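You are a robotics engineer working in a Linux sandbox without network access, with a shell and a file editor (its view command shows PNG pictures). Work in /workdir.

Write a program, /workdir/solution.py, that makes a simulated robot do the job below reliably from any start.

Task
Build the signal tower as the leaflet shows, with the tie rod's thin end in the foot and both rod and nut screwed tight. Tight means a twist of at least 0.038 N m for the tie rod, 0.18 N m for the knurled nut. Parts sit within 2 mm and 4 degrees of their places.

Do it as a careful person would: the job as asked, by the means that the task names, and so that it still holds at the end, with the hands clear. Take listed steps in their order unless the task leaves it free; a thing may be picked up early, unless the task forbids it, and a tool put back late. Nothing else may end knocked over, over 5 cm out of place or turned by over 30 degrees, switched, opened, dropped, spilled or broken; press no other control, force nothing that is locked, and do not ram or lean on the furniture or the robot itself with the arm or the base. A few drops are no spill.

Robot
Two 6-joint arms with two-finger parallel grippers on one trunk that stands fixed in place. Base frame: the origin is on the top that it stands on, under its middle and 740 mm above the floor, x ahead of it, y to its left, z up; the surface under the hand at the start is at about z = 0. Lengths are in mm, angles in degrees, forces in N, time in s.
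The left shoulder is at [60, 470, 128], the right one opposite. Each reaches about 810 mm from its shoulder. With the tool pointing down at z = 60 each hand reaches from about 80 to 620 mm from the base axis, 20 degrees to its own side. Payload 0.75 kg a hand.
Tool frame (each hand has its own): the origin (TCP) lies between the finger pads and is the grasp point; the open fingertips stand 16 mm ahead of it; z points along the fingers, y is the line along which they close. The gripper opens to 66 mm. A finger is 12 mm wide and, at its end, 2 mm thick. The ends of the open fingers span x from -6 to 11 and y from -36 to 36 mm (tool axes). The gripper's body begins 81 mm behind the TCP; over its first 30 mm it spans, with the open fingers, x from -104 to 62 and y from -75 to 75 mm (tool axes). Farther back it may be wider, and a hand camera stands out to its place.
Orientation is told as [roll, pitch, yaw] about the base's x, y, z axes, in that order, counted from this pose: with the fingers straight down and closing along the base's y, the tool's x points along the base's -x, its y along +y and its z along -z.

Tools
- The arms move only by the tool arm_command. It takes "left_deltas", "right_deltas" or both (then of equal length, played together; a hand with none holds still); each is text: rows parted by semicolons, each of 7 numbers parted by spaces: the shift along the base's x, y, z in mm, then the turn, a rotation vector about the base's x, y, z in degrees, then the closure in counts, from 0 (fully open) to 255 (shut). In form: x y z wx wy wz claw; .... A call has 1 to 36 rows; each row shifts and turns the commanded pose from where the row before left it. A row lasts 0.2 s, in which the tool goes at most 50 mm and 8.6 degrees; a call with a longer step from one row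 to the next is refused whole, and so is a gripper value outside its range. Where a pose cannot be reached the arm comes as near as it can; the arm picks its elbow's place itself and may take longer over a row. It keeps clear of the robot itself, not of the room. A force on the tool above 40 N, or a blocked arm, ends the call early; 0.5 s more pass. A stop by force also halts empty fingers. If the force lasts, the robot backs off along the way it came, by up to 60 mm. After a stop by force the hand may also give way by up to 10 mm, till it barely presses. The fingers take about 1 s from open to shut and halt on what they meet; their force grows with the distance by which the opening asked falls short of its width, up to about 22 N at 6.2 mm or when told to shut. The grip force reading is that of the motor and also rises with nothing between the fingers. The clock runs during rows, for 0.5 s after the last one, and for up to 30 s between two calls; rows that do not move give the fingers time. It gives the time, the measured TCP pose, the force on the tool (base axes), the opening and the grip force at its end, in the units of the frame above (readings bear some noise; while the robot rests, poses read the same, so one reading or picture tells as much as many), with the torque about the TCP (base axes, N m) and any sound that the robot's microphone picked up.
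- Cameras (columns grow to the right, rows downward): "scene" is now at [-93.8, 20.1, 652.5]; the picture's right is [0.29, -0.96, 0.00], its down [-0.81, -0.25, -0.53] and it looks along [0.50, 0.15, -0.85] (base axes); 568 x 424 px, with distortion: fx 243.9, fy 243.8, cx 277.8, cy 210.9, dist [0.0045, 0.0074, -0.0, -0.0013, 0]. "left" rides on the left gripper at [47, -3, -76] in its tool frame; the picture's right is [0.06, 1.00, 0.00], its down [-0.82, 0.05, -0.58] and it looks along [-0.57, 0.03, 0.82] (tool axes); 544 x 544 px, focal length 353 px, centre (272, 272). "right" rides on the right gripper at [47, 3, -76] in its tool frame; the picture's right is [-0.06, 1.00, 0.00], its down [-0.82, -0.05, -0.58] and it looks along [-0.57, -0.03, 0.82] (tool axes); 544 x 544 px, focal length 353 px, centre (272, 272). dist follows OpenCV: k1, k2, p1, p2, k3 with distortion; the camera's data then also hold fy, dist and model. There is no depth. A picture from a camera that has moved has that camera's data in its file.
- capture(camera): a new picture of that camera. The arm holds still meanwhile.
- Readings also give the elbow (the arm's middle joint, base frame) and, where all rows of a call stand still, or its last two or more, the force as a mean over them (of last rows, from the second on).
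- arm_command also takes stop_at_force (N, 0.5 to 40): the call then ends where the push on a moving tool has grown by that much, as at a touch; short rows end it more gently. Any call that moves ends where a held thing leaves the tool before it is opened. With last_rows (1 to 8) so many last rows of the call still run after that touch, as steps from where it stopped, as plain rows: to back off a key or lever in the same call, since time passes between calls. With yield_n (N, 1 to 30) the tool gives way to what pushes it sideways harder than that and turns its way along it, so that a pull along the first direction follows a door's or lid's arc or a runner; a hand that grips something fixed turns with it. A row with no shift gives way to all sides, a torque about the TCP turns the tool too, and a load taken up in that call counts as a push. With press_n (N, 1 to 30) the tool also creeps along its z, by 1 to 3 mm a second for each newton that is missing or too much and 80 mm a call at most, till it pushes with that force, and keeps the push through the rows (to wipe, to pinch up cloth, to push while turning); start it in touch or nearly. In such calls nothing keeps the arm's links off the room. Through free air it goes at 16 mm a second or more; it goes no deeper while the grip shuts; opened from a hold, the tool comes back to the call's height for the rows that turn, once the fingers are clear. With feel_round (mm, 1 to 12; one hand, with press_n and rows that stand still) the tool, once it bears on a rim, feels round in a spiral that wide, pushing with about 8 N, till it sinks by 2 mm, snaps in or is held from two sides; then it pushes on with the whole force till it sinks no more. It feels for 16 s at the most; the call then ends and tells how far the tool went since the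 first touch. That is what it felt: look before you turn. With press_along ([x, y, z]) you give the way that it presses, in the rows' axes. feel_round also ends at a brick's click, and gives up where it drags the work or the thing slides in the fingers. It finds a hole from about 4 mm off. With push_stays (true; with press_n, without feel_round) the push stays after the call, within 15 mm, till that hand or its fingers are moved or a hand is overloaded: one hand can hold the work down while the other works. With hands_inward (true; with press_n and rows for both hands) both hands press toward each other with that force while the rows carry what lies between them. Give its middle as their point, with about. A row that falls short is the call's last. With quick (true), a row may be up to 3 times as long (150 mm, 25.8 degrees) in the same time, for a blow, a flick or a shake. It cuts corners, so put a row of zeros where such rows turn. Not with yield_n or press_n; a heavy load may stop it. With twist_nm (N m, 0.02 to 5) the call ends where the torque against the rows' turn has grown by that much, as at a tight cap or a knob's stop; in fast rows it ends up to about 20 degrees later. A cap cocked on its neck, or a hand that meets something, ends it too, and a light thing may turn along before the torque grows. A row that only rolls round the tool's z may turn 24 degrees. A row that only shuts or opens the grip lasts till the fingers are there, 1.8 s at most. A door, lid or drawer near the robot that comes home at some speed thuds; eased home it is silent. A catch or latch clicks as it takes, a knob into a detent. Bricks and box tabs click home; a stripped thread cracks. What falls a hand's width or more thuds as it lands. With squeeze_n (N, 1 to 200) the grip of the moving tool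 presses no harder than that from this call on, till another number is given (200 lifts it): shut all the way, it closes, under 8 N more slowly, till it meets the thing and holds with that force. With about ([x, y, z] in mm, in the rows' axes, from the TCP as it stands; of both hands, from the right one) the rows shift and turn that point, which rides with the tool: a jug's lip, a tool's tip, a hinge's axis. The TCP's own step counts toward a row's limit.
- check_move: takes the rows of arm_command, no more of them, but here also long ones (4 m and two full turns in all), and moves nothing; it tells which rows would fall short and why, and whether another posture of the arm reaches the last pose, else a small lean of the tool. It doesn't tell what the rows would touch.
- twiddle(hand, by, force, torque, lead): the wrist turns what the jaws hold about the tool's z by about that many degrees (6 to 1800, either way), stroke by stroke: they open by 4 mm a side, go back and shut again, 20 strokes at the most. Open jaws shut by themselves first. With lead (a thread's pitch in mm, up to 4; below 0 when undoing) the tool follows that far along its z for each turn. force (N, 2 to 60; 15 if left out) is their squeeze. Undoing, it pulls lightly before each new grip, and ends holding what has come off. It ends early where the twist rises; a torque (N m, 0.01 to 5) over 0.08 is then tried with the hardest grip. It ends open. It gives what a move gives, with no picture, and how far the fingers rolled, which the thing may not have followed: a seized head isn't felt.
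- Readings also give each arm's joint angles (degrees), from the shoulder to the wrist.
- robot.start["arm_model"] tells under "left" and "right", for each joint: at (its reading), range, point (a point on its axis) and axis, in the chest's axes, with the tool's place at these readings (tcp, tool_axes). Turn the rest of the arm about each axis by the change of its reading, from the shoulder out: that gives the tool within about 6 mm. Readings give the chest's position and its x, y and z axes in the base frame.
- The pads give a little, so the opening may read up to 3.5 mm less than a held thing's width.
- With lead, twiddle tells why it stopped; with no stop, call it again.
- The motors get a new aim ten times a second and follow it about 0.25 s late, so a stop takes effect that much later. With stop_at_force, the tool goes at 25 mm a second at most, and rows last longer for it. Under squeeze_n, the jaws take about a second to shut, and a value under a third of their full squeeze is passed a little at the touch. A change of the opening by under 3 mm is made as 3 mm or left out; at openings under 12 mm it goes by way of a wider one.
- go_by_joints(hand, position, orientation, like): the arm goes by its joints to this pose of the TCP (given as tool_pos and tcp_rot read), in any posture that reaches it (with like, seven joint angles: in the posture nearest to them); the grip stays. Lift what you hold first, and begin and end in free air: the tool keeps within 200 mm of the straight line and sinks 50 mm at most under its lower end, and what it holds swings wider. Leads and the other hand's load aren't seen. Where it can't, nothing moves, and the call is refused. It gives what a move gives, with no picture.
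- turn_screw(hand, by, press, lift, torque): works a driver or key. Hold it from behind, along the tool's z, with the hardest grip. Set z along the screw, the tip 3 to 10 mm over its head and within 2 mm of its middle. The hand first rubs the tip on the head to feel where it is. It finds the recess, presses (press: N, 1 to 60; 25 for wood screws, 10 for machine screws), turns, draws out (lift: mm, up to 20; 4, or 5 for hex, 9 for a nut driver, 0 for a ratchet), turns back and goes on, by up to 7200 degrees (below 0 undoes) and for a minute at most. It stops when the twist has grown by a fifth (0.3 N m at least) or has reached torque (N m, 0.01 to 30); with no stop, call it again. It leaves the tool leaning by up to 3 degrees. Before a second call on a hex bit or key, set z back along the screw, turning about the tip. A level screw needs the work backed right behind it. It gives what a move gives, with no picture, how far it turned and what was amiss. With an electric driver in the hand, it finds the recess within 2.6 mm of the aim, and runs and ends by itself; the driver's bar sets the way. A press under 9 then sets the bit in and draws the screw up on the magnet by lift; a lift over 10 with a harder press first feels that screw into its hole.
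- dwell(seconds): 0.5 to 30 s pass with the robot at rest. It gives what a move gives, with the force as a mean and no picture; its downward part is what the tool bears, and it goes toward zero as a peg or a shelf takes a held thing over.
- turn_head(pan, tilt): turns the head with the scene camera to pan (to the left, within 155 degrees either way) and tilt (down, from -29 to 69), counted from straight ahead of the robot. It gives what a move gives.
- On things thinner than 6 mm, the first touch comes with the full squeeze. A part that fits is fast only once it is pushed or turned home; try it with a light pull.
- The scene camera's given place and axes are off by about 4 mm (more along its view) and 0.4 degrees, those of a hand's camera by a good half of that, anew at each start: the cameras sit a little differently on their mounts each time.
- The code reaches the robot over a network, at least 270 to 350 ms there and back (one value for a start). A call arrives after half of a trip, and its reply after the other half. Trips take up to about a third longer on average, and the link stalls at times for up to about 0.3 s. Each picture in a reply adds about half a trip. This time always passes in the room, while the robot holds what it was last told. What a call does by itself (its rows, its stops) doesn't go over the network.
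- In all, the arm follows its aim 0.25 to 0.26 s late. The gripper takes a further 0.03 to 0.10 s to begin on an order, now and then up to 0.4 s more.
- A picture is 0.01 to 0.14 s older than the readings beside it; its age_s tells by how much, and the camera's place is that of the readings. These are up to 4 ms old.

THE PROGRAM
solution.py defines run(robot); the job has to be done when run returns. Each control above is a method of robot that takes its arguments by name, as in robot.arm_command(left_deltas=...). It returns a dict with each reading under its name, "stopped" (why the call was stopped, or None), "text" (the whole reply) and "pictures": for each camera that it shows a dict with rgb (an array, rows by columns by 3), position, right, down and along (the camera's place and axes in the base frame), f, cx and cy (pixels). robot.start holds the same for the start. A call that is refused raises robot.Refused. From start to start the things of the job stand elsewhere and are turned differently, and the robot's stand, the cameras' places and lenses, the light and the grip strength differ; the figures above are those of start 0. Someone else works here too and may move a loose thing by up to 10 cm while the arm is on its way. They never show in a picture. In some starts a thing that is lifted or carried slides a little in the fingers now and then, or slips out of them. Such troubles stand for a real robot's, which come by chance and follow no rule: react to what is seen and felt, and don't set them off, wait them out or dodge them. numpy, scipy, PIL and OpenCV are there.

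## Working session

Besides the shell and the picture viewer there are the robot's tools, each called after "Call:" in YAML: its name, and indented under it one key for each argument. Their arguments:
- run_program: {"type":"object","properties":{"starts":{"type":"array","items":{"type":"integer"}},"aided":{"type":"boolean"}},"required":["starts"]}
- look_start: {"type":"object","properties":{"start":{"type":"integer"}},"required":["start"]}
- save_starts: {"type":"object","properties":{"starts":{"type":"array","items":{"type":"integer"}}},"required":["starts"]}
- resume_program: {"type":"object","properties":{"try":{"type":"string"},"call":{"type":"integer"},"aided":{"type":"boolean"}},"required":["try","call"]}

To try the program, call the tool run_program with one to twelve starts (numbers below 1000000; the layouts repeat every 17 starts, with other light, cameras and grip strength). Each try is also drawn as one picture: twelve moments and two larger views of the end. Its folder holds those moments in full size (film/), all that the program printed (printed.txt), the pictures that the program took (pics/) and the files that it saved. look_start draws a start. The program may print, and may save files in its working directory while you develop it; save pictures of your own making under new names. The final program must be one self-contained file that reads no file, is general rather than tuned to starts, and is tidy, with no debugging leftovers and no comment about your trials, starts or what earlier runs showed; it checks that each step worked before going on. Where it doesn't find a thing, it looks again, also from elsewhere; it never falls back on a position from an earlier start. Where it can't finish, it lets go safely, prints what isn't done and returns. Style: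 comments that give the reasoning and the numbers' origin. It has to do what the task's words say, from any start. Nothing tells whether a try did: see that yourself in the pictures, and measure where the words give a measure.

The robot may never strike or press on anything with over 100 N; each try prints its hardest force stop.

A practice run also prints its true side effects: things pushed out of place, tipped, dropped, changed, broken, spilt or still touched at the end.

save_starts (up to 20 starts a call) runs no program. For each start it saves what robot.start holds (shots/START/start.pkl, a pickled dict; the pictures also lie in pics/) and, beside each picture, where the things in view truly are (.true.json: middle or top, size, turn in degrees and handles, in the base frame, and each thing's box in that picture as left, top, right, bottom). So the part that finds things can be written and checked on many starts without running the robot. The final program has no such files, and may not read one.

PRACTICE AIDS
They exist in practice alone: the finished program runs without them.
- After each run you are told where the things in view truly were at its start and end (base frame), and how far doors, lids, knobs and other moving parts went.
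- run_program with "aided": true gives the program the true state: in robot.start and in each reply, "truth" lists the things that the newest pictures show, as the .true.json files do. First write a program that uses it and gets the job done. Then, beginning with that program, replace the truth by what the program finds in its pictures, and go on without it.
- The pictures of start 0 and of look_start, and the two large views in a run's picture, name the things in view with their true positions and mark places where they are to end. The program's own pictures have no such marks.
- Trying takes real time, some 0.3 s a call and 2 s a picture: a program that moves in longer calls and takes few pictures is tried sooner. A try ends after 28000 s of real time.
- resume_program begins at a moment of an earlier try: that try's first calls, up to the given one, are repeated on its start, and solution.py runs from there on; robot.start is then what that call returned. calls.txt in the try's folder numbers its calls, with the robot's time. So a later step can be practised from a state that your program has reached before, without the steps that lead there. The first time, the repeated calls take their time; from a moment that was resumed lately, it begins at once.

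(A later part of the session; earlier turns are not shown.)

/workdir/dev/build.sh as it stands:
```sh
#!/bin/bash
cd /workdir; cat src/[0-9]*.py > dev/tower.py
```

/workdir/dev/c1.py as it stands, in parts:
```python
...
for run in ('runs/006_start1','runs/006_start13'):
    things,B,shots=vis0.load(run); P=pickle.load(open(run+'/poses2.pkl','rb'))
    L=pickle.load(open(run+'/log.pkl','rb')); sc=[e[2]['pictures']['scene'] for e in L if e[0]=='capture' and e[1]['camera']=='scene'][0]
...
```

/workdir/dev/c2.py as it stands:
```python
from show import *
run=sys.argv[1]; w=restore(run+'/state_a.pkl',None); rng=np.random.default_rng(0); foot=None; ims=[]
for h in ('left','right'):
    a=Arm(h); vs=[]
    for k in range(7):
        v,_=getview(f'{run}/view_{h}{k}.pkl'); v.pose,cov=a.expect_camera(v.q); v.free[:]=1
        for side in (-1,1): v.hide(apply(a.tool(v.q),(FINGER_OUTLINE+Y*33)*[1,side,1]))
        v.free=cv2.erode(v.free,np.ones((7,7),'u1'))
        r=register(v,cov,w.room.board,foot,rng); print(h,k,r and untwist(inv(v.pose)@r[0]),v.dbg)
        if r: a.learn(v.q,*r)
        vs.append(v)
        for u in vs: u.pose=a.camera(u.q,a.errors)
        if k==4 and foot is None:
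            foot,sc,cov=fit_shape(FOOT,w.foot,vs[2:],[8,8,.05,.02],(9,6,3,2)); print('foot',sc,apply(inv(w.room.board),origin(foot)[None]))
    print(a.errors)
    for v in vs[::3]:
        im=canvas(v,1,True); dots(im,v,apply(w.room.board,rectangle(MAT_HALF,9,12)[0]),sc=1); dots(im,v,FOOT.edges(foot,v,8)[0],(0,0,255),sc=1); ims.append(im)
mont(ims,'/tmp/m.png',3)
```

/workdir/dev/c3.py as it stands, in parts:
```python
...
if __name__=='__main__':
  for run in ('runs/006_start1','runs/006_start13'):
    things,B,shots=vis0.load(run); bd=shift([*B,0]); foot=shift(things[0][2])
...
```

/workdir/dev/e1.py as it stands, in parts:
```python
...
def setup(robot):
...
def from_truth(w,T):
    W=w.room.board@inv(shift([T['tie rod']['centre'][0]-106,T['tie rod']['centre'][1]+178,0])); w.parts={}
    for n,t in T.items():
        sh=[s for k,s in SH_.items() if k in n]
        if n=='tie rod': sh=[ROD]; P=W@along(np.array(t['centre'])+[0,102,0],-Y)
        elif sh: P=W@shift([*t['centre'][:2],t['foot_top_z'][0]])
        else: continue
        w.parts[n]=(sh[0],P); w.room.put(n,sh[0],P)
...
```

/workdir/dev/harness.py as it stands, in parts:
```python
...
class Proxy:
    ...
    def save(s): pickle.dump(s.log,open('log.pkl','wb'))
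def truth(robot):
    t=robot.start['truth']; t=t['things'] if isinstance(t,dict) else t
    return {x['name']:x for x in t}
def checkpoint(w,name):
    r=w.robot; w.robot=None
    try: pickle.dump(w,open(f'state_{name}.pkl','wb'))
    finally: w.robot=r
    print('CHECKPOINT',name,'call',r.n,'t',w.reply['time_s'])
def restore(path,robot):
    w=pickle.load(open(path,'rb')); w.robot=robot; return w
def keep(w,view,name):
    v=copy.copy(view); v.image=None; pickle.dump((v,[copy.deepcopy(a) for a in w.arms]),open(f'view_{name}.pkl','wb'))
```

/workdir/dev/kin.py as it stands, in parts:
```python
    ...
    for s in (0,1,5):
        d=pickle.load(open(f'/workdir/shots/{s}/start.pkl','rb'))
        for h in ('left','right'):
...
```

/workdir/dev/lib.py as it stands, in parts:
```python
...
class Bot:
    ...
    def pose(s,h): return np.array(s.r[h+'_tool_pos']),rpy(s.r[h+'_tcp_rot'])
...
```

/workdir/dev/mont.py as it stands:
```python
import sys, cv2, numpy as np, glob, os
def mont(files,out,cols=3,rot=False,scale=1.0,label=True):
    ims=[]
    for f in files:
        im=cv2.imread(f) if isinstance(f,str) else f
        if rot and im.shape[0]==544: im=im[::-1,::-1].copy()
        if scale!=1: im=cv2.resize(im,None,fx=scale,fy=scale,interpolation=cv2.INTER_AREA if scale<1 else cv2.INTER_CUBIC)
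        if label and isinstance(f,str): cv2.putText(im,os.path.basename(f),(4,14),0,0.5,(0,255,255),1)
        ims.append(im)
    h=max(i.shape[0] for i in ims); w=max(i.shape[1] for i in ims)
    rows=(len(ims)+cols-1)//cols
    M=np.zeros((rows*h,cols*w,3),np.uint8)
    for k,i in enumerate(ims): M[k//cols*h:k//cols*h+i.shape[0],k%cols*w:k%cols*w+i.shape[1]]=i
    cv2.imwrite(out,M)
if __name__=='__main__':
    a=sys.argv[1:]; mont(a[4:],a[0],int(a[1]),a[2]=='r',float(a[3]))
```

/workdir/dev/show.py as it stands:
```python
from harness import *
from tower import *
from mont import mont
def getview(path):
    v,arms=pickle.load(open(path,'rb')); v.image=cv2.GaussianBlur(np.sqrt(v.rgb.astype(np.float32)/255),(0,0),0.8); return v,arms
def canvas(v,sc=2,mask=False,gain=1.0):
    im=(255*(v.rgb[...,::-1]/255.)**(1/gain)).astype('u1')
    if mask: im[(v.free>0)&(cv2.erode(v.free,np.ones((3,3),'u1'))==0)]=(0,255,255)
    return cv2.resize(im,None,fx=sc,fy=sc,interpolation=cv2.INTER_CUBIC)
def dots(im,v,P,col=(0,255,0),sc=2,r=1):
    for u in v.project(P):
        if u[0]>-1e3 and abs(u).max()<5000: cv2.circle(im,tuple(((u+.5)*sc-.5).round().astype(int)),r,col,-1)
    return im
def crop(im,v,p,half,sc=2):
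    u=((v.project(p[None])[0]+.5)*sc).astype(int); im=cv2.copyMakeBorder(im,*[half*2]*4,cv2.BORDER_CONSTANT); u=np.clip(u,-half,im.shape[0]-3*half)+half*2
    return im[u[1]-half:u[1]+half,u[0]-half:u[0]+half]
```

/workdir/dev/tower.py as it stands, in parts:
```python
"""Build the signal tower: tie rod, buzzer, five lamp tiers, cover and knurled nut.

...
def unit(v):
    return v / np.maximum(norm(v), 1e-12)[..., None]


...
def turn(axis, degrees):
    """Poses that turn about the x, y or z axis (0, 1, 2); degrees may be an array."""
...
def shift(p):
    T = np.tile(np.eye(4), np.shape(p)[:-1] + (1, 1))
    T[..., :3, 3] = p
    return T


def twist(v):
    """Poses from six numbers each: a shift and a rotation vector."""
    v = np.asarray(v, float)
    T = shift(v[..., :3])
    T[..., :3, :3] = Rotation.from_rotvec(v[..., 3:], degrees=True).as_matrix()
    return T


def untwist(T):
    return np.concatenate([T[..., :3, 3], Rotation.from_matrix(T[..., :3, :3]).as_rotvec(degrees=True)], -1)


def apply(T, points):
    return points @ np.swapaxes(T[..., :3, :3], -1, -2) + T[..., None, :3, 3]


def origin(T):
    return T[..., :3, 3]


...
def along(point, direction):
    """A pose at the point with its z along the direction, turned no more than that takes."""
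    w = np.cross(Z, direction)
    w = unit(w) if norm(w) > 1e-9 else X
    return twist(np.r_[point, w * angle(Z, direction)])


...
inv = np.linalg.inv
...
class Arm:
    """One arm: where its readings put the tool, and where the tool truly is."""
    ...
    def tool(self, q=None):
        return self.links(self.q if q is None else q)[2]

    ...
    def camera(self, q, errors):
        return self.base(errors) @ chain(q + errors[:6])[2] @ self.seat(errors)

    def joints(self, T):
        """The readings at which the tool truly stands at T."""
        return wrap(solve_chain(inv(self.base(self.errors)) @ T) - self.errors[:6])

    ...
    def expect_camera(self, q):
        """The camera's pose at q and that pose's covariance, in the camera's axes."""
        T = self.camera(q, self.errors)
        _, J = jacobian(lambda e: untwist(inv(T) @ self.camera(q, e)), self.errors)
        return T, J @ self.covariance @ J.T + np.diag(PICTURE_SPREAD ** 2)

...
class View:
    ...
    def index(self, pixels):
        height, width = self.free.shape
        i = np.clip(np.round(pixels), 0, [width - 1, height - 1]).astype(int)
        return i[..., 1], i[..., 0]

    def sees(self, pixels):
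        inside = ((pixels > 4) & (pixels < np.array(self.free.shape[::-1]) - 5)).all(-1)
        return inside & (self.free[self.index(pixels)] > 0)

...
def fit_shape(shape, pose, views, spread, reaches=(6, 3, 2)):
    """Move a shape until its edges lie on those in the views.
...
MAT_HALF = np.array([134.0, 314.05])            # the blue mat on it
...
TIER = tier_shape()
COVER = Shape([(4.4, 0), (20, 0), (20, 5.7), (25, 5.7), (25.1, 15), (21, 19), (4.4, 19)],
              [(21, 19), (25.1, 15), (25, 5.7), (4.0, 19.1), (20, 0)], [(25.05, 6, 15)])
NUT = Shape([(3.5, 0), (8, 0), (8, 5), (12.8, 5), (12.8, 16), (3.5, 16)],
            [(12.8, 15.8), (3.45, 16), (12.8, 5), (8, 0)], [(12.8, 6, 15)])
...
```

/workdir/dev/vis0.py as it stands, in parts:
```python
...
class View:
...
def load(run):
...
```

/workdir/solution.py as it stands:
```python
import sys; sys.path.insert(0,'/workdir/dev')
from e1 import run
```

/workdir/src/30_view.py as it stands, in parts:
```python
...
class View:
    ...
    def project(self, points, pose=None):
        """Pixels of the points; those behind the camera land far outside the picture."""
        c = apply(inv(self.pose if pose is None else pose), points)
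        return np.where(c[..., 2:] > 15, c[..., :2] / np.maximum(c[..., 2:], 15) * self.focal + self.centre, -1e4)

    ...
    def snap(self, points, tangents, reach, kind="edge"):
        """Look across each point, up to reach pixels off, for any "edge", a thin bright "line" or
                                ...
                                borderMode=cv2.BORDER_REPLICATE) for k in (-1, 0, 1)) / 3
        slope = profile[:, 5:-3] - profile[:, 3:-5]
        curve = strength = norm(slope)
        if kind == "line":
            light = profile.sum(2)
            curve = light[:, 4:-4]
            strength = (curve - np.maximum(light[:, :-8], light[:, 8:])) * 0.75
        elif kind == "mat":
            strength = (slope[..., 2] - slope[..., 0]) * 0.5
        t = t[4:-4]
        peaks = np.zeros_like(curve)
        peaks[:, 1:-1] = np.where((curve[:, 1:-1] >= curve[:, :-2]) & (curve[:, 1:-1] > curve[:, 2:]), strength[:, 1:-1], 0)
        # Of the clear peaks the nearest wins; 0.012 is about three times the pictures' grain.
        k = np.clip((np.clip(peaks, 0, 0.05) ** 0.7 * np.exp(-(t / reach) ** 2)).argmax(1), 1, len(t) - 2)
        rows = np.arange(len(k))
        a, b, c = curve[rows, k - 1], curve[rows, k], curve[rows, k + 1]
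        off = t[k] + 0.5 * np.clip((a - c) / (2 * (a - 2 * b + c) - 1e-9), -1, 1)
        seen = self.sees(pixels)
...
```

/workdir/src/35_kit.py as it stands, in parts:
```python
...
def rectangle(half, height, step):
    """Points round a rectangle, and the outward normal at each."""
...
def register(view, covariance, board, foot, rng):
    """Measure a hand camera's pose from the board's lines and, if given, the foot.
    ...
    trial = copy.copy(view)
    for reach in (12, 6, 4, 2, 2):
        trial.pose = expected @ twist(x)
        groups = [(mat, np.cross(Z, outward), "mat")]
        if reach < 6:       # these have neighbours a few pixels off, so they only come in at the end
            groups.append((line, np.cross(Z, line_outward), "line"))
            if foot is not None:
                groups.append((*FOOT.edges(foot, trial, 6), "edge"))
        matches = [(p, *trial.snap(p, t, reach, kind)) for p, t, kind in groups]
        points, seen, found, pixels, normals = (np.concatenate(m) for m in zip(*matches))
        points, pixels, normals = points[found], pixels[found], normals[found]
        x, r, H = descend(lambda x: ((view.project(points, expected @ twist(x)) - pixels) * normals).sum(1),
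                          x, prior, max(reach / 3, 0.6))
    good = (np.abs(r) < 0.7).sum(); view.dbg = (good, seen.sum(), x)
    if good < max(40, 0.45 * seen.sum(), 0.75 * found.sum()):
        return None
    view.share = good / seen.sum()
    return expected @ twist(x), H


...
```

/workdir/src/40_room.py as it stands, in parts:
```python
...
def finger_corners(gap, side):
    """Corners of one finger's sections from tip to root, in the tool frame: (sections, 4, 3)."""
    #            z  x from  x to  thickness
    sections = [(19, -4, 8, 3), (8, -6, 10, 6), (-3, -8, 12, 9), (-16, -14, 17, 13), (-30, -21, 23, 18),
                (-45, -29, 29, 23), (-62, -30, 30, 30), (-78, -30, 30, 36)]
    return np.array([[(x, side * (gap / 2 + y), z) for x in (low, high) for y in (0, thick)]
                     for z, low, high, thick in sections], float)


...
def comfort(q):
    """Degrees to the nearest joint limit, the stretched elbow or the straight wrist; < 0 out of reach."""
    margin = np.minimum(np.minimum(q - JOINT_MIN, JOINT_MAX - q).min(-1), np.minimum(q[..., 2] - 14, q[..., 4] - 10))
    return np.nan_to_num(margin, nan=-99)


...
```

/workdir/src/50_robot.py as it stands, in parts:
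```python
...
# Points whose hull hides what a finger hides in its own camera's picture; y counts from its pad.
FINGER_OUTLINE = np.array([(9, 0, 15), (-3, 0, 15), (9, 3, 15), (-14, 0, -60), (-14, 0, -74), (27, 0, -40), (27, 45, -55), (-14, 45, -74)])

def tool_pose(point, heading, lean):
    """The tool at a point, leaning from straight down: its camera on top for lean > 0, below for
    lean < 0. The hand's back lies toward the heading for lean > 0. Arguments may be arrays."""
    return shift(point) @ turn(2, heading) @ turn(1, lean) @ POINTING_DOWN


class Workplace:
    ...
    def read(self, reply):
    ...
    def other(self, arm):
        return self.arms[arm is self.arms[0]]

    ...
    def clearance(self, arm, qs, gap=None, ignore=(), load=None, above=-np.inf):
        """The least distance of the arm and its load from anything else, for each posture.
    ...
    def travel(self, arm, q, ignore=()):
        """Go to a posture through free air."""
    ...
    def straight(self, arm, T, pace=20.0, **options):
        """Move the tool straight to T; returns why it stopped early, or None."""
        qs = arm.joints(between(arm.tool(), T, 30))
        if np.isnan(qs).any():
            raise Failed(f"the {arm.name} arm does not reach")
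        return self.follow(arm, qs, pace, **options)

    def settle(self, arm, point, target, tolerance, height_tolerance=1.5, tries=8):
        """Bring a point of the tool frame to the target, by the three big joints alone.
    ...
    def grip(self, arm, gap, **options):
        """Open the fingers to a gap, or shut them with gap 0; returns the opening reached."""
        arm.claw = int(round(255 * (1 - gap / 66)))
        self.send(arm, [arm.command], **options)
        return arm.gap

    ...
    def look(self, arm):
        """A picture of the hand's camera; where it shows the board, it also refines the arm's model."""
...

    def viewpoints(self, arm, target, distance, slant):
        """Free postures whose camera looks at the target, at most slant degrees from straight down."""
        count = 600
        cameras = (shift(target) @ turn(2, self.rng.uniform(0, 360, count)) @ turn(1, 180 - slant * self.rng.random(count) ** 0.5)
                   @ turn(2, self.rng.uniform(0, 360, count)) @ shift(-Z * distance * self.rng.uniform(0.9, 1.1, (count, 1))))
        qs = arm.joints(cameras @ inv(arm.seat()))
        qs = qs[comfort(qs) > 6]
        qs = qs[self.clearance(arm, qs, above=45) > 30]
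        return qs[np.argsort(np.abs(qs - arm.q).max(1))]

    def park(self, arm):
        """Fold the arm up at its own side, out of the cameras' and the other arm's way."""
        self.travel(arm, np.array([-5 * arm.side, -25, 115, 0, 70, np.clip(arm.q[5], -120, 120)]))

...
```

```bash
cd /workdir; python3 - <<'E'
p='/workdir/src/50_robot.py'; s=open(p).read()
s=s.replace("[(9, 0, 15), (-3, 0, 15), (9, 3, 15), (-14, 0, -60), (-14, 0, -74), (27, 0, -40), (27, 45, -55), (-14, 45, -74)]","[(8, 1, 18), (-3, 1, 18), (-12, 0, -60), (-13, 0, -74), (26, 0, -40), (26, 45, -55), (-13, 45, -74)]")
s=s.replace('''    def viewpoints(self, arm, target, distance, slant):
        """Free postures whose camera looks at the target, at most slant degrees from straight down."""
        count = 600
        cameras = (shift(target) @ turn(2''','''    def viewpoints(self, arm, target, distance, slant, side=Z):
        """Free postures, nearest first, whose camera looks at the target from within slant degrees of a side."""
        count = 600
        cameras = (along(target, side) @ turn(2''')
open(p,'w').write(s)
p='/workdir/src/40_room.py'; s=open(p).read()
s=s.replace("[(19, -4, 8, 3), (8, -6, 10, 6)","[(18, -3, 8, 3), (8, -6, 11, 6)")
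open(p,'w').write(s)
E
dev/build.sh
cat > dev/e2.py <<'E'
from e1 import *
AZ=np.arange(0,360,5.)
def best(w,arm,Ts,ignore,gap=None,need=4,load=None):
    qs=arm.joints(Ts); c=comfort(qs).min(1); ok=c>2; cl=np.full(len(Ts),-99.)
    if ok.any(): cl[ok]=w.clearance(arm,qs[ok].reshape(-1,6),gap,ignore,load).reshape(ok.sum(),-1).min(1)
    sc=np.where(ok&(cl>need),np.minimum(c,25)+2*np.minimum(cl,15)-np.nan_to_num(np.abs(qs[:,0]-arm.q).max(1))/15,-1e9)
    k=sc.argmax(); assert sc[k]>-1e8,(c.max(),cl.max()); return k
def pick(w,arm,name,lean,h,depth=0,need=2):
    sh,P=w.parts[name]; G=tool_pose(Z*h,AZ,lean)@shift(-Z*depth)
    k=best(w,arm,np.stack([shift(Z*z)@P@G for z in (60,30,0)],1),(name,),66,need); G=G[k]
    w.travel(arm,arm.joints(shift(Z*60)@P@G)); v=w.look(arm); keep(w,v,name[:3]+'_pre')
    P,sc,cov=fit_shape(sh,P,[v],[3,3,.5,.5]); w.parts[name]=(sh,P); print(name,origin(P),sc,bool(v.registered),arm.q)
    T=P@G; w.straight(arm,shift(Z*25)@T); print(' above',origin(arm.tool())-origin(T))
    w.straight(arm,T,10); print(' down',origin(arm.tool())-origin(T),untwist(inv(T)@arm.tool())[3:]); n=w.robot.n
    print(' settle',w.settle(arm,np.zeros(3),origin(T),1.5),w.robot.n-n)
    w.grip(arm,0); print(' gap',arm.gap,w.reply[arm.name+'_gripper_force'])
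    I=inv(arm.tool())@P; w.loads[arm]=(sh,I); del w.room.things[name]
    w.straight(arm,shift(Z*70)@arm.tool()); v=w.look(arm); keep(w,v,name[:3]+'_held')
    Tt=arm.tool(v.q); Q,sc,cov=fit_shape(sh,Tt@I,[v],[2,2,2,4]); print(' held',untwist(inv(Tt@I)@Q),sc,np.sqrt(np.diag(cov)),arm.gap)
    w.loads[arm]=(sh,inv(Tt)@Q); return G
def put(w,arm,name):
    sh,I=w.loads[arm]; P=w.parts[name][1]; Ts=P@turn(2,AZ)@inv(I)
    k=best(w,arm,np.stack([shift(Z*z)@Ts for z in (60,30,3)],1),('floor',),66,1); T=Ts[k]
    w.travel(arm,arm.joints(shift(Z*60)@T)); w.straight(arm,shift(Z*8)@T); w.straight(arm,T,3); w.grip(arm,66); del w.loads[arm]
    w.straight(arm,shift(Z*70)@T); w.room.put(name,sh,P)
def display(w,arm,name,tag,side=Y):
    sh,I=w.loads[arm]; o=w.other(arm); P=along(np.array([230,-20,210.]),-side)
    Ts=P@turn(2,AZ)@inv(I); k=best(w,arm,Ts[:,None],('arm',),None,20); w.travel(arm,arm.joints(Ts[k]))
    for j,d in enumerate((unit(np.array([-.1,1,.25])),unit(np.array([-.8,1,.7])))):
        P=arm.tool()@I; w.travel(o,w.viewpoints(o,origin(P),170,6,d)[0]); v=w.look(o); v.P=arm.tool()@I; keep(w,v,f'{tag}{j}')
    w.park(o)
def run(robot):
    robot=Proxy(robot)
    try:
        w=setup(robot); from_truth(w,truth(robot)); checkpoint(w,'a'); R=w.arms[1]
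        for name,lean,h,depth in (('blue lamp tier',47,22,0),('buzzer',47,22,0),('tower cover',30,11,10),('knurled nut',0,11,10)):
            pick(w,R,name,lean,h,depth); display(w,R,name,name[:3]+'_under'); put(w,R,name)
        checkpoint(w,'b')
    finally: robot.save()
E
sed -i 's/e1/e2/' solution.py
```

```text
(no output)
```

Call:
run_program:
  starts: [0]
  aided: true

```text
start 0: the program ran to its end; ended at 238 s after 111 calls; force stops 0; side effects: none; picture: runs/009_start0/film.png
truly, at the start (base frame, mm): buzzer middle [192.0, -181.0, 26.0], turned 104.0 degrees; white lamp tier middle [387.0, 143.0, 26.0], turned 0.0 degrees; blue lamp tier middle [276.0, -146.0, 26.0], turned -109.0 degrees; green lamp tier middle [147.0, 282.0, 26.0], turned 152.0 degrees; orange lamp tier middle [321.0, 271.0, 26.0], turned -134.0 degrees; red lamp tier middle [124.0, 196.0, 26.0], turned 111.0 degrees; tower cover middle [158.0, -103.0, 19.0], turned -56.0 degrees; tie rod middle [366.0, -158.0, 25.0], turned 0.0 degrees; knurled nut middle [326.0, -223.0, 17.0], turned 97.0 degrees; signal tower leaflet middle [527.0, 17.0, 133.0], turned -90.0 degrees; tower kit board middle [260.0, 20.0, 13.0], turned -90.0 degrees; tower foot middle [215.0, 20.0, 36.0], turned -90.0 degrees
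truly, at the end (base frame, mm): buzzer middle [193.0, -182.0, 26.0], turned 39.0 degrees; white lamp tier middle [387.0, 143.0, 26.0], turned 0.0 degrees; blue lamp tier middle [274.0, -147.0, 26.0], turned -103.0 degrees; green lamp tier middle [147.0, 282.0, 26.0], turned 152.0 degrees; orange lamp tier middle [321.0, 271.0, 26.0], turned -134.0 degrees; red lamp tier middle [124.0, 196.0, 26.0], turned 111.0 degrees; tower cover middle [159.0, -103.0, 19.0], turned -85.0 degrees; tie rod middle [366.0, -158.0, 25.0], turned 0.0 degrees; knurled nut middle [327.0, -223.0, 17.0], turned 42.0 degrees; tower kit board middle [260.0, 20.0, 13.0], turned -90.0 degrees; tower foot middle [215.0, 20.0, 36.0], turned -90.0 degrees; signal tower leaflet middle [527.0, 17.0, 133.0], turned -90.0 degrees
 0.    -0.  ] [213.22  18.29   9.  ]
left 0 [-30.   6.  91. -22.  96. -82.] True [2.76 0.3 ] 13.2
left 1 [-64.  -7. 114. -15. 106. -48.] True [2.16 0.45] 17.4
left 2 [-84.   7.  94.  -2. 105. -25.] True [1.58 0.21] 20.8
left 3 [-61.  13.  88.  19. 100.  18.] True [1.38 0.32] 24.1
left 4 [-87.  17.  93.  39.  81.  47.] True [1.52 0.25] 28.1
foot [213.34  17.91   9.  ] 0.2972651605231867 [[-41.88  -2.38   9.  ]]
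left 5 [-91.   6. 120.  77.  45.  83.] False [2.55 0.31] 32.6
left 6 [-96.  -5. 135. 101.  36. 100.] False [2.38 0.33] 36.0
[ 0.28 -0.54  1.28 -0.23 -3.18 -0.61 -9.48 -7.02  5.95  0.4  -0.5  -0.56 -1.91 -1.7  -0.26  0.57  0.41]
right 0 [ 24.   2. 103.  24.  91.  67.] True [3.26 0.5 ] 45.6
right 1 [ 48.   7. 106.  18. 113.  40.] True [1.68 0.7 ] 49.5
right 2 [ 68.   9.  86.  13. 111.  23.] True [0.92 0.14] 52.9
right 3 [ 68.  23.  71. -22. 109.  -8.] True [0.78 0.13] 56.0
right 4 [ 88.  27.  79. -41.  84. -46.] False [1.26 0.22] 60.1
right 5 [ 84.  16. 103. -54.  43. -87.] False [2.74 0.26] 63.9
right 6 [  91.    0.  115.  -69.   34. -115.] False [2.99 0.33] 67.3
[-1.32 -0.78  0.27  4.6  -0.34 -0.47 -6.09 -1.61 -2.62  0.19  0.24 -1.4   0.49  1.26 -0.03 -0.03 -0.  ]
CHECKPOINT a call 36 t 73.0
blue lamp tier [ 270.79 -147.63    9.11] 0.9018181818181819 True [ 78.49   6.53 123.43 -65.94  53.14 -67.22]
 above [ 0.22 -0.15 26.07]
 down [0.95 0.83 1.21] [ 0.17  0.18 -0.08]
 settle [-0.95 -0.83 -1.21] 0
 gap 47.5 22.0
 held [ 1.84  0.28 -0.85  1.26 -4.96  0.  ] 0.49185667752442996 [0.2  0.19 0.17 1.04 0.99] 47.5
buzzer [ 186.83 -181.21    8.77] 0.6931407942238267 True [ 92.12  -6.31 139.3  -68.45  50.53 -64.5 ]
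 above [ 0.41  2.24 26.24]
 down [-0.28  3.   -0.02] [ 0.19  0.13 -0.22]
 settle [-0.4  -1.37 -0.31] 2
 gap 47.1 22.3
 held [-0.47 -0.45 -0.09  0.26  0.16 -0.  ] 0.36721311475409835 [0.19 0.13 0.24 0.65 0.82] 47.1
tower cover [ 153.21 -102.26    9.49] 0.935672514619883 True [ 85.4   26.27  85.53 -22.27  94.08 -32.91]
 above [ 0.15  0.99 26.87]
 down [0.48 1.4  0.44] [ 0.22 -0.17 -0.16]
 settle [-0.48 -1.4  -0.44] 0
 gap 49.0 21.9
 held [ 0.13  1.72 -0.85 -0.54 -0.45 -0.  ] 0.8934010152284264 [0.04 0.04 0.1  0.47 0.53] 49.0
knurled nut [ 321.14 -222.35    8.7 ] 0.725 True [ 44.25   7.3  107.69  -4.99  65.79   8.32]
 above [ 0.72  0.99 27.07]
 down [1.82 0.21 1.43] [ 0.04 -0.14  0.36]
 settle [-0.78 -0.76 -0.59] 1
 gap 25.1 21.9
 held [-0.49  0.95 -0.72  0.27  1.31  0.  ] 0.6458333333333334 [0.16 0.13 0.33 0.76 0.67] 25.1
CHECKPOINT b call 111 t 238.1
```

```bash
cd /workdir; cat > dev/s3.py <<'E'
from show import *
run=sys.argv[1]; ims=[]
for j in (0,1):
  for n in ('blu','buz','tow','knu'):
    v,arms=getview(f'{run}/view_{n}_under{j}.pkl'); im=canvas(v,3,False,1.5); ims.append(crop(im,v,origin(v.P),200,3))
for n,sh in (('blu',TIER),('buz',TIER),('tow',COVER),('knu',NUT)):
    v,arms=getview(f'{run}/view_{n}_held.pkl'); im=canvas(v,1,True,1.5); ims.append(im[40:440,72:472])
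mont(ims,'/tmp/m.png',4)
E
python3 dev/s3.py runs/009_start0
```

```text
(no output)
```

View /tmp/m.png

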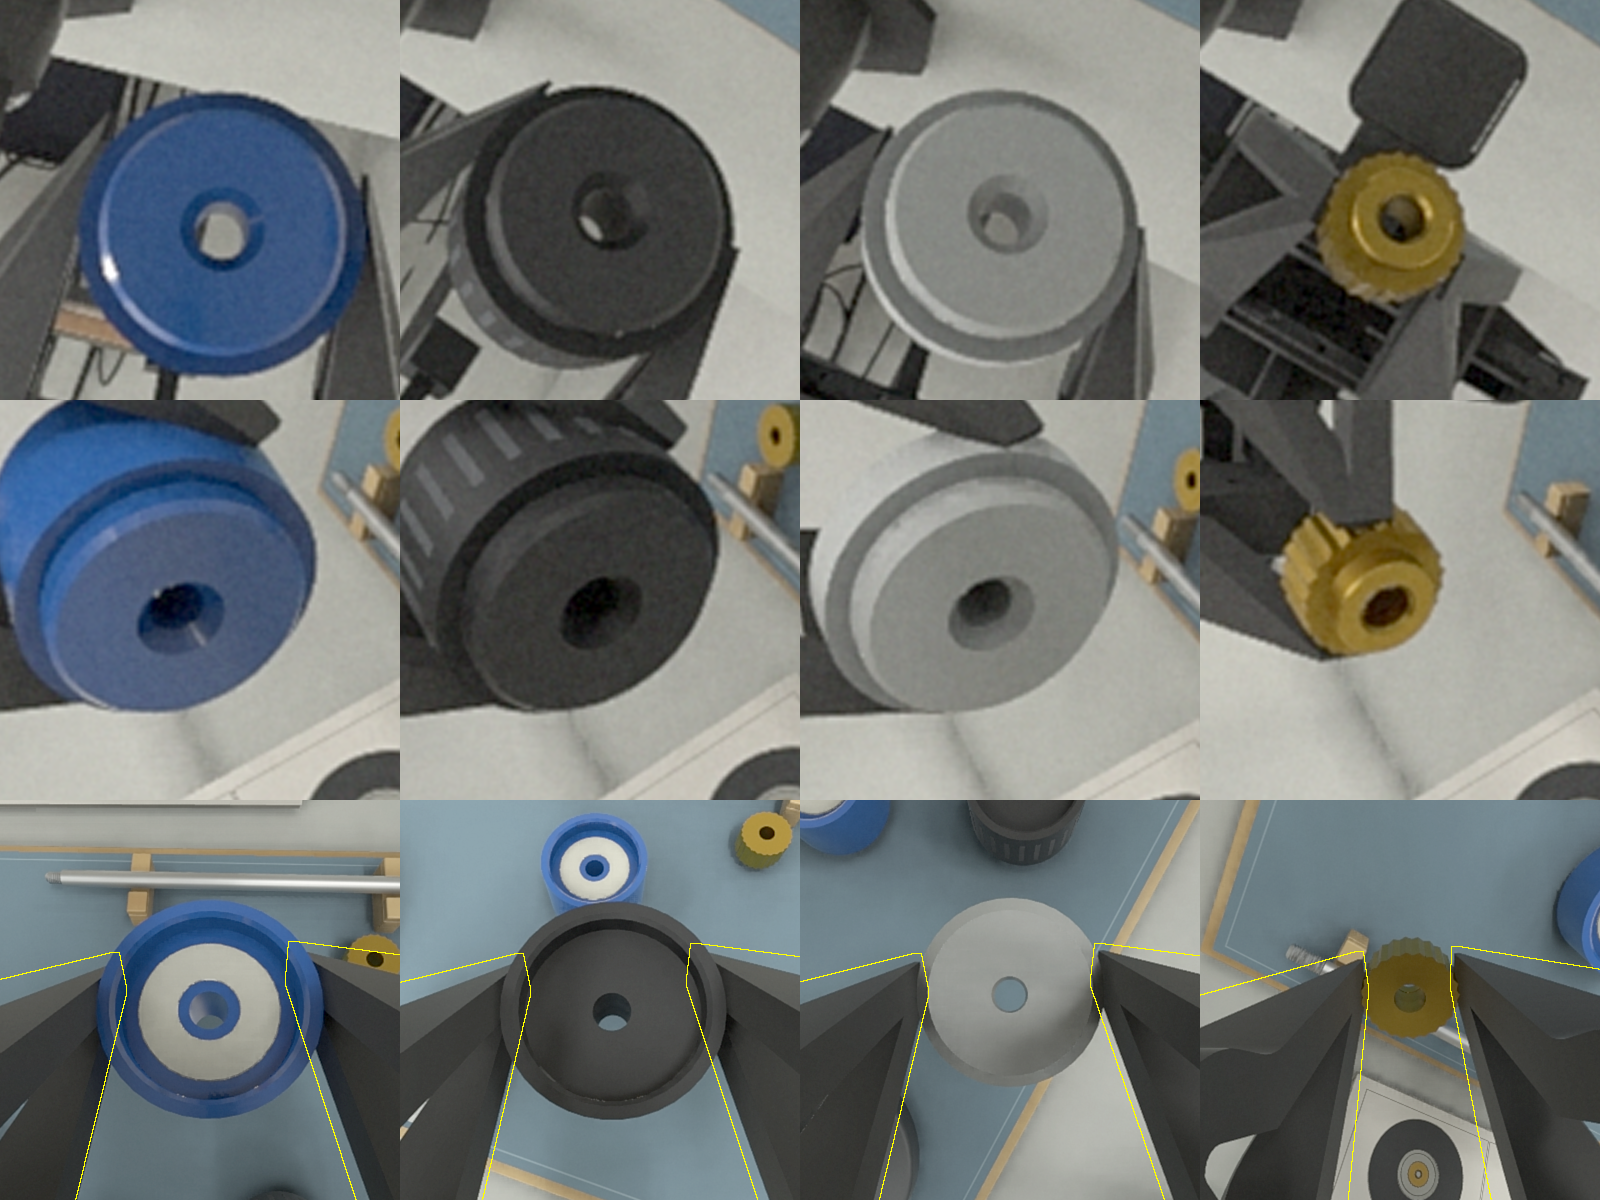

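```bash
cd /workdir; cat > dev/c4.py <<'E'
from show import *
run='runs/009_start0'; w=restore(run+'/state_a.pkl',None); ims=[]
a=Arm('left'); good=Arm('left'); good.errors=np.array([-0.44,0.41,-0.03,1.56,-2.84,-1.42,-13.12+2,-1.41,-0.66,-0.07,-0.11,-1.07,-2.23,1.57,0.27,0.09,0.07])
v,_=getview(f'{run}/view_left0.pkl')
for seed in range(8):
    v.pose,cov=a.expect_camera(v.q); r=register(v,cov,w.room.board,None,np.random.default_rng(seed)); print(v.dbg,bool(r),untwist(inv(v.pose)@good.camera(v.q,good.errors)))
    v.pose=v.pose@twist(v.dbg[2]); im=canvas(v,1,True); dots(im,v,apply(w.room.board,rectangle(MAT_HALF,9,12)[0]),sc=1); ims.append(im)
mont(ims[:3],'/tmp/m.png',3)
E
python3 dev/c4.py
```

```text
(np.int64(116), np.int64(183), array([  3.39, -18.34, -13.03,  -1.58,  -1.07,  -2.32])) True [ -1.36 -10.76   6.32  -1.52  -1.11  -2.29]
(np.int64(112), np.int64(185), array([  8.7 , -16.68, -14.35,  -1.19,  -1.97,  -2.24])) True [ -1.36 -10.76   6.32  -1.52  -1.11  -2.29]
(np.int64(116), np.int64(183), array([  3.52, -18.38, -13.18,  -1.57,  -1.09,  -2.32])) True [ -1.36 -10.76   6.32  -1.52  -1.11  -2.29]
(np.int64(116), np.int64(183), array([  4.09, -18.06, -13.06,  -1.52,  -1.19,  -2.3 ])) True [ -1.36 -10.76   6.32  -1.52  -1.11  -2.29]
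(np.int64(112), np.int64(183), array([  8.22, -16.75, -14.13,  -1.22,  -1.89,  -2.25])) True [ -1.36 -10.76   6.32  -1.52  -1.11  -2.29]
(np.int64(112), np.int64(185), array([  8.91, -16.67, -14.42,  -1.19,  -2.  ,  -2.23])) True [ -1.36 -10.76   6.32  -1.52  -1.11  -2.29]
(np.int64(115), np.int64(183), array([  3.74, -18.14, -13.02,  -1.54,  -1.13,  -2.31])) True [ -1.36 -10.76   6.32  -1.52  -1.11  -2.29]
(np.int64(117), np.int64(183), array([  3.51, -18.32, -12.99,  -1.57,  -1.09,  -2.32])) True [ -1.36 -10.76   6.32  -1.52  -1.11  -2.29]
```

View /tmp/m.png

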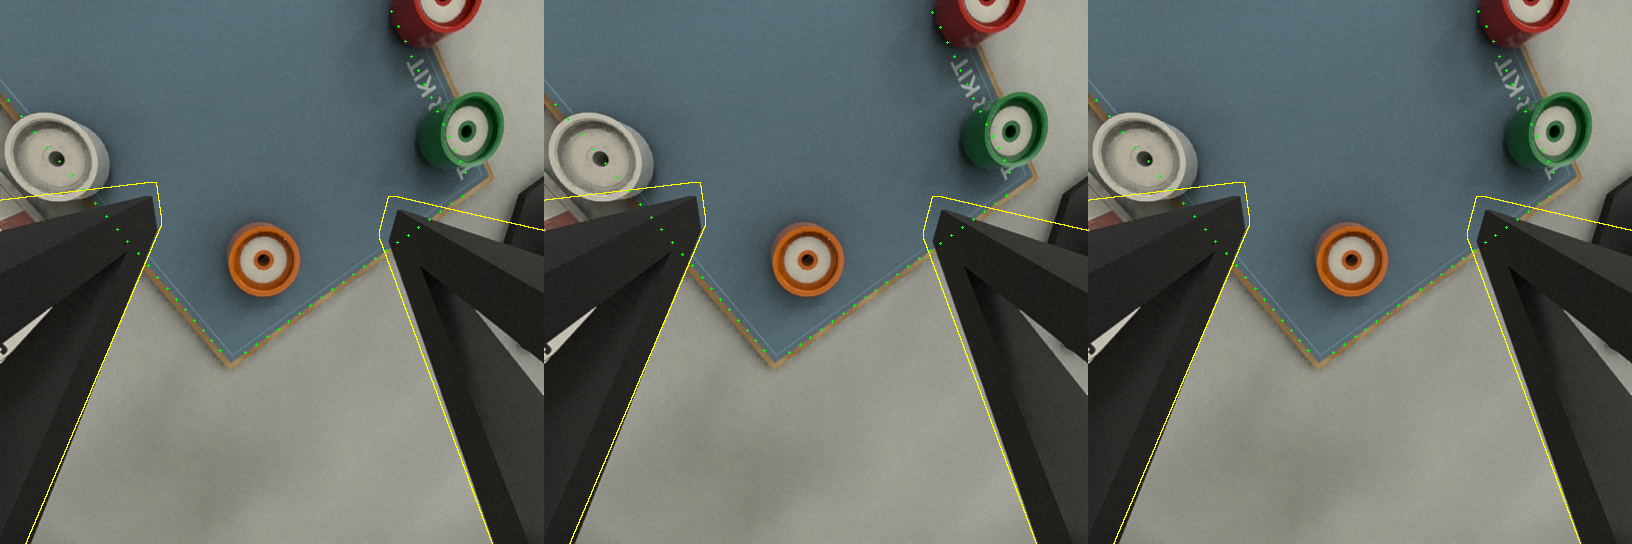

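```bash
cd /workdir; python3 - <<'E'
p='/workdir/src/30_view.py'; s=open(p).read()
s=s.replace('''            strength = (slope[..., 2] - slope[..., 0]) * 0.5
''','''            wood, mat = profile[:, :-8], profile[:, 8:]
            warm = np.minimum(wood[..., 0] - wood[..., 1], wood[..., 1] - wood[..., 2])
            strength = np.where((warm > 0.02) & (mat[..., 2] > mat[..., 0]), (slope[..., 2] - slope[..., 0]) * 0.5, 0)
''')
open(p,'w').write(s)
p='/workdir/src/35_kit.py'; s=open(p).read()
s=s.replace('''        matches = [(p, *trial.snap(p, t, reach, kind)) for p, t, kind in groups]
        points, seen''','''        matches = [(p, *trial.snap(p, t, reach, kind)) for p, t, kind in groups]
        for (p, _, found, pixels, normals), (_, _, kind) in zip(matches, groups):
            if kind != "edge":      # a stretch of a straight line lies equally far off at neighbouring points
                off = ((pixels - trial.project(p)) * normals).sum(1)
                found &= sum(np.roll(found, k) & (np.abs(np.roll(off, k) - off) < 0.5 + reach / 20) for k in (-2, -1, 1, 2)) >= 2
        points, seen''')
open(p,'w').write(s)
E
dev/build.sh; python3 dev/c4.py; python3 dev/c2.py runs/009_start0 | cut -c1-110; python3 dev/c1.py | grep -c None
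```

```text
(np.int64(119), np.int64(174), array([ -0.38, -14.18,   6.62,  -1.85,  -0.82,  -2.35])) True [ -1.36 -10.76   6.32  -1.52  -1.11  -2.29]
(np.int64(119), np.int64(174), array([ -0.47, -14.17,   6.64,  -1.84,  -0.8 ,  -2.35])) True [ -1.36 -10.76   6.32  -1.52  -1.11  -2.29]
(np.int64(119), np.int64(174), array([ -0.29, -14.1 ,   6.63,  -1.83,  -0.84,  -2.34])) True [ -1.36 -10.76   6.32  -1.52  -1.11  -2.29]
(np.int64(119), np.int64(174), array([ -0.4 , -14.16,   6.63,  -1.84,  -0.81,  -2.35])) True [ -1.36 -10.76   6.32  -1.52  -1.11  -2.29]
(np.int64(119), np.int64(174), array([ -0.43, -14.14,   6.64,  -1.84,  -0.81,  -2.34])) True [ -1.36 -10.76   6.32  -1.52  -1.11  -2.29]
(np.int64(119), np.int64(174), array([ -0.55, -14.21,   6.64,  -1.85,  -0.79,  -2.35])) True [ -1.36 -10.76   6.32  -1.52  -1.11  -2.29]
(np.int64(119), np.int64(174), array([ -0.42, -14.2 ,   6.62,  -1.85,  -0.81,  -2.35])) True [ -1.36 -10.76   6.32  -1.52  -1.11  -2.29]
(np.int64(119), np.int64(174), array([ -0.45, -14.21,   6.62,  -1.85,  -0.81,  -2.35])) True [ -1.36 -10.76   6.32  -1.52  -1.11  -2.29]
left 0 [ -0.37 -14.21   6.6   -1.85  -0.82  -2.35] (np.int64(119), np.int64(174), array([ -0.37, -14.21,   6.6
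left 1 [-0.56 -3.38 -0.55  0.02 -0.25 -0.  ] (np.int64(111), np.int64(132), array([-0.56, -3.38, -0.55,  0.02,
left 2 [ 0.11  0.48  0.91 -0.01  0.47  0.06] (np.int64(199), np.int64(233), array([ 0.11,  0.48,  0.91, -0.01,
left 3 [ 1.26  0.05  0.54  0.03  0.12 -0.07] (np.int64(139), np.int64(157), array([ 1.26,  0.05,  0.54,  0.03,
left 4 [-0.58 -0.26 -0.91 -0.07  0.19  0.04] (np.int64(157), np.int64(178), array([-0.58, -0.26, -0.91, -0.07,
foot 0.8473895582329317 [[-44.88  -0.08   9.01]]
left 5 [-0.71 -0.3  -0.23  0.07 -0.04  0.  ] (np.int64(337), np.int64(431), array([-0.71, -0.3 , -0.23,  0.07,
left 6 [-0.12  0.15 -0.57 -0.01 -0.07 -0.07] (np.int64(294), np.int64(514), array([-0.12,  0.15, -0.57, -0.01,
[ -0.49   0.21   0.02   1.62  -2.77  -1.44 -13.93  -1.58  -1.71  -0.02  -0.1   -0.9   -2.3    1.41   0.24   0.
right 0 [-5.47  0.47 -5.21  4.57  2.04  1.97] (np.int64(161), np.int64(161), array([-5.47,  0.47, -5.21,  4.57
right 1 [ 1.01  0.75 -0.78 -0.21  0.06  0.02] (np.int64(89), np.int64(89), array([ 1.01,  0.75, -0.78, -0.21, 
right 2 [-2.05 -2.25 -1.08 -0.64  0.34  0.03] (np.int64(330), np.int64(368), array([-2.05, -2.25, -1.08, -0.64
right 3 [-0.4  -0.01  0.52  0.11 -0.08  0.19] (np.int64(266), np.int64(292), array([-0.4 , -0.01,  0.52,  0.11
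right 4 [-0.28  0.75 -0.05  0.05 -0.07 -0.04] (np.int64(370), np.int64(437), array([-0.28,  0.75, -0.05,  0.05
right 5 [ 0.25  0.61 -0.35  0.06 -0.07  0.02] (np.int64(294), np.int64(338), array([ 0.25,  0.61, -0.35,  0.06
right 6 [-0.31 -0.31 -0.36 -0.12  0.03 -0.04] (np.int64(328), np.int64(439), array([-0.31, -0.31, -0.36, -0.12
[-1.42 -0.32 -0.17  4.63 -0.39 -0.59 -7.35 -2.71 -3.09  0.24  0.23 -2.45 -0.63  0.45 -0.05 -0.07 -0.01]
32
```

```bash
cd /workdir; cat > dev/c5.py <<'E'
from show import *
import vis0
m=np.zeros((544,544),'u1'); cv2.fillPoly(m,[np.array([[0,250],[120,215],[60,262],[0,295]]),np.array([[544,275],[430,235],[490,285],[544,320]]),np.array([[110,290],[20,500],[5,480],[95,290]])],1)
for run in ('runs/006_start1','runs/006_start13'):
    things,B,shots=vis0.load(run); P=pickle.load(open(run+'/poses2.pkl','rb'))
    for h in ('left','right'):
        o=[]
        for s,(p,C,fr,H) in zip(shots,P):
            if s['h']!=h or fr<.75: continue
            v=View(s['pic']); v.pose=shift(p); v.pose[:3,:3]=C.T; v.free=vis0.View(s['pic']).free.astype('u1'); row=[v.rgb[m>0].mean(0)]
            for d in (-15,3,25):
                u=v.project(rectangle(MAT_HALF+d,8,5)[0]+[*B,0]); u=u[v.sees(u)]; row.append(np.median(v.rgb[v.index(u)],0))
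            o.append(row)
        o=np.array(o); r=o/o[...,1:2]
        print(run,h,'finger/mat/wood/table\n',np.nanmedian(o,0).round(0).tolist(),'\n ratios',np.nanmedian(r,0)[:,[0,2]].round(2).tolist(),'sd',np.nanstd(r,0)[:,[0,2]].round(2).tolist())
for s in range(0,34,2):
    st=pickle.load(open(f'shots/{s}/start.pkl','rb')); out=[]
    for h in ('left','right'):
        c=st['pictures'][h]['rgb'][m>0].mean(0); out.append((round(c[1]),(c/c[1])[[0,2]].round(2).tolist()))
    c=np.median(st['pictures']['scene']['rgb'].reshape(-1,3),0); print(s,out,c,(c/c[1])[[0,2]])
E
python3 dev/c5.py 2>/dev/null
```

```text
runs/006_start1 left finger/mat/wood/table
 [[36.0, 40.0, 38.0], [90.0, 119.0, 131.0], [155.0, 136.0, 97.0], [158.0, 166.0, 158.0]] 
 ratios [[0.91, 0.97], [0.75, 1.1], [1.13, 0.68], [0.92, 0.95]] sd [[0.01, 0.01], [0.01, 0.01], [0.04, 0.06], [0.02, 0.0]]
runs/006_start1 right finger/mat/wood/table
 [[33.0, 34.0, 32.0], [86.0, 111.0, 118.0], [139.0, 123.0, 90.0], [147.0, 150.0, 140.0]] 
 ratios [[0.96, 0.96], [0.78, 1.09], [1.16, 0.7], [0.97, 0.94]] sd [[0.01, 0.01], [0.02, 0.01], [0.03, 0.06], [0.04, 0.01]]
runs/006_start13 left finger/mat/wood/table
 [[31.0, 33.0, 31.0], [87.0, 111.0, 118.0], [146.0, 136.0, 100.0], [160.0, 166.0, 156.0]] 
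 ratios [[0.94, 0.93], [0.78, 1.07], [1.13, 0.7], [0.96, 0.93]] sd [[0.01, 0.01], [0.02, 0.03], [0.06, 0.06], [0.01, 0.01]]
runs/006_start13 right finger/mat/wood/table
 [[33.0, 32.0, 27.0], [83.0, 98.0, 97.0], [130.0, 106.0, 72.0], [138.0, 136.0, 118.0]] 
 ratios [[1.03, 0.87], [0.83, 1.0], [1.22, 0.63], [1.01, 0.88]] sd [[0.01, 0.01], [0.03, 0.03], [0.05, 0.07], [0.01, 0.01]]
0 [(28, [1.0, 0.93]), (37, [0.98, 0.93])] [159. 160. 146.] [0.99 0.91]
2 [(22, [0.97, 0.95]), (31, [1.04, 0.94])] [138. 134. 123.] [1.03 0.92]
4 [(39, [1.08, 0.89]), (29, [1.09, 0.9])] [164. 159. 148.] [1.03 0.93]
6 [(29, [0.98, 0.95]), (27, [0.98, 0.93])] [133. 133. 127.] [1.   0.95]
8 [(38, [0.98, 0.94]), (39, [1.0, 0.97])] [181. 185. 179.] [0.98 0.97]
10 [(26, [0.95, 0.96]), (23, [0.94, 0.97])] [146. 150. 143.] [0.97 0.95]
12 [(35, [1.02, 0.88]), (21, [1.06, 0.83])] [167. 171. 163.] [0.98 0.95]
14 [(28, [1.0, 0.89]), (37, [1.08, 0.87])] [148. 141. 130.] [1.05 0.92]
16 [(29, [1.16, 0.83]), (31, [1.06, 0.87])] [149. 134. 116.] [1.11 0.87]
18 [(29, [1.05, 0.92]), (31, [1.03, 0.93])] [162. 159. 152.] [1.02 0.96]
20 [(33, [1.0, 0.98]), (35, [1.0, 0.98])] [149. 151. 147.] [0.99 0.97]
22 [(30, [0.93, 0.99]), (37, [1.0, 0.96])] [157. 162. 159.] [0.97 0.98]
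24 [(28, [0.98, 0.92]), (35, [1.05, 0.91])] [180. 183. 172.] [0.98 0.94]
26 [(21, [0.92, 0.99]), (29, [0.91, 1.01])] [146. 148. 144.] [0.99 0.97]
28 [(22, [1.0, 0.96]), (31, [0.99, 0.96])] [164. 167. 166.] [0.98 0.99]
30 [(34, [1.0, 0.94]), (38, [1.05, 0.9])] [171. 163. 149.] [1.05 0.91]
32 [(39, [0.95, 1.0]), (49, [0.94, 1.02])] [178. 177. 170.] [1.01 0.96]
```

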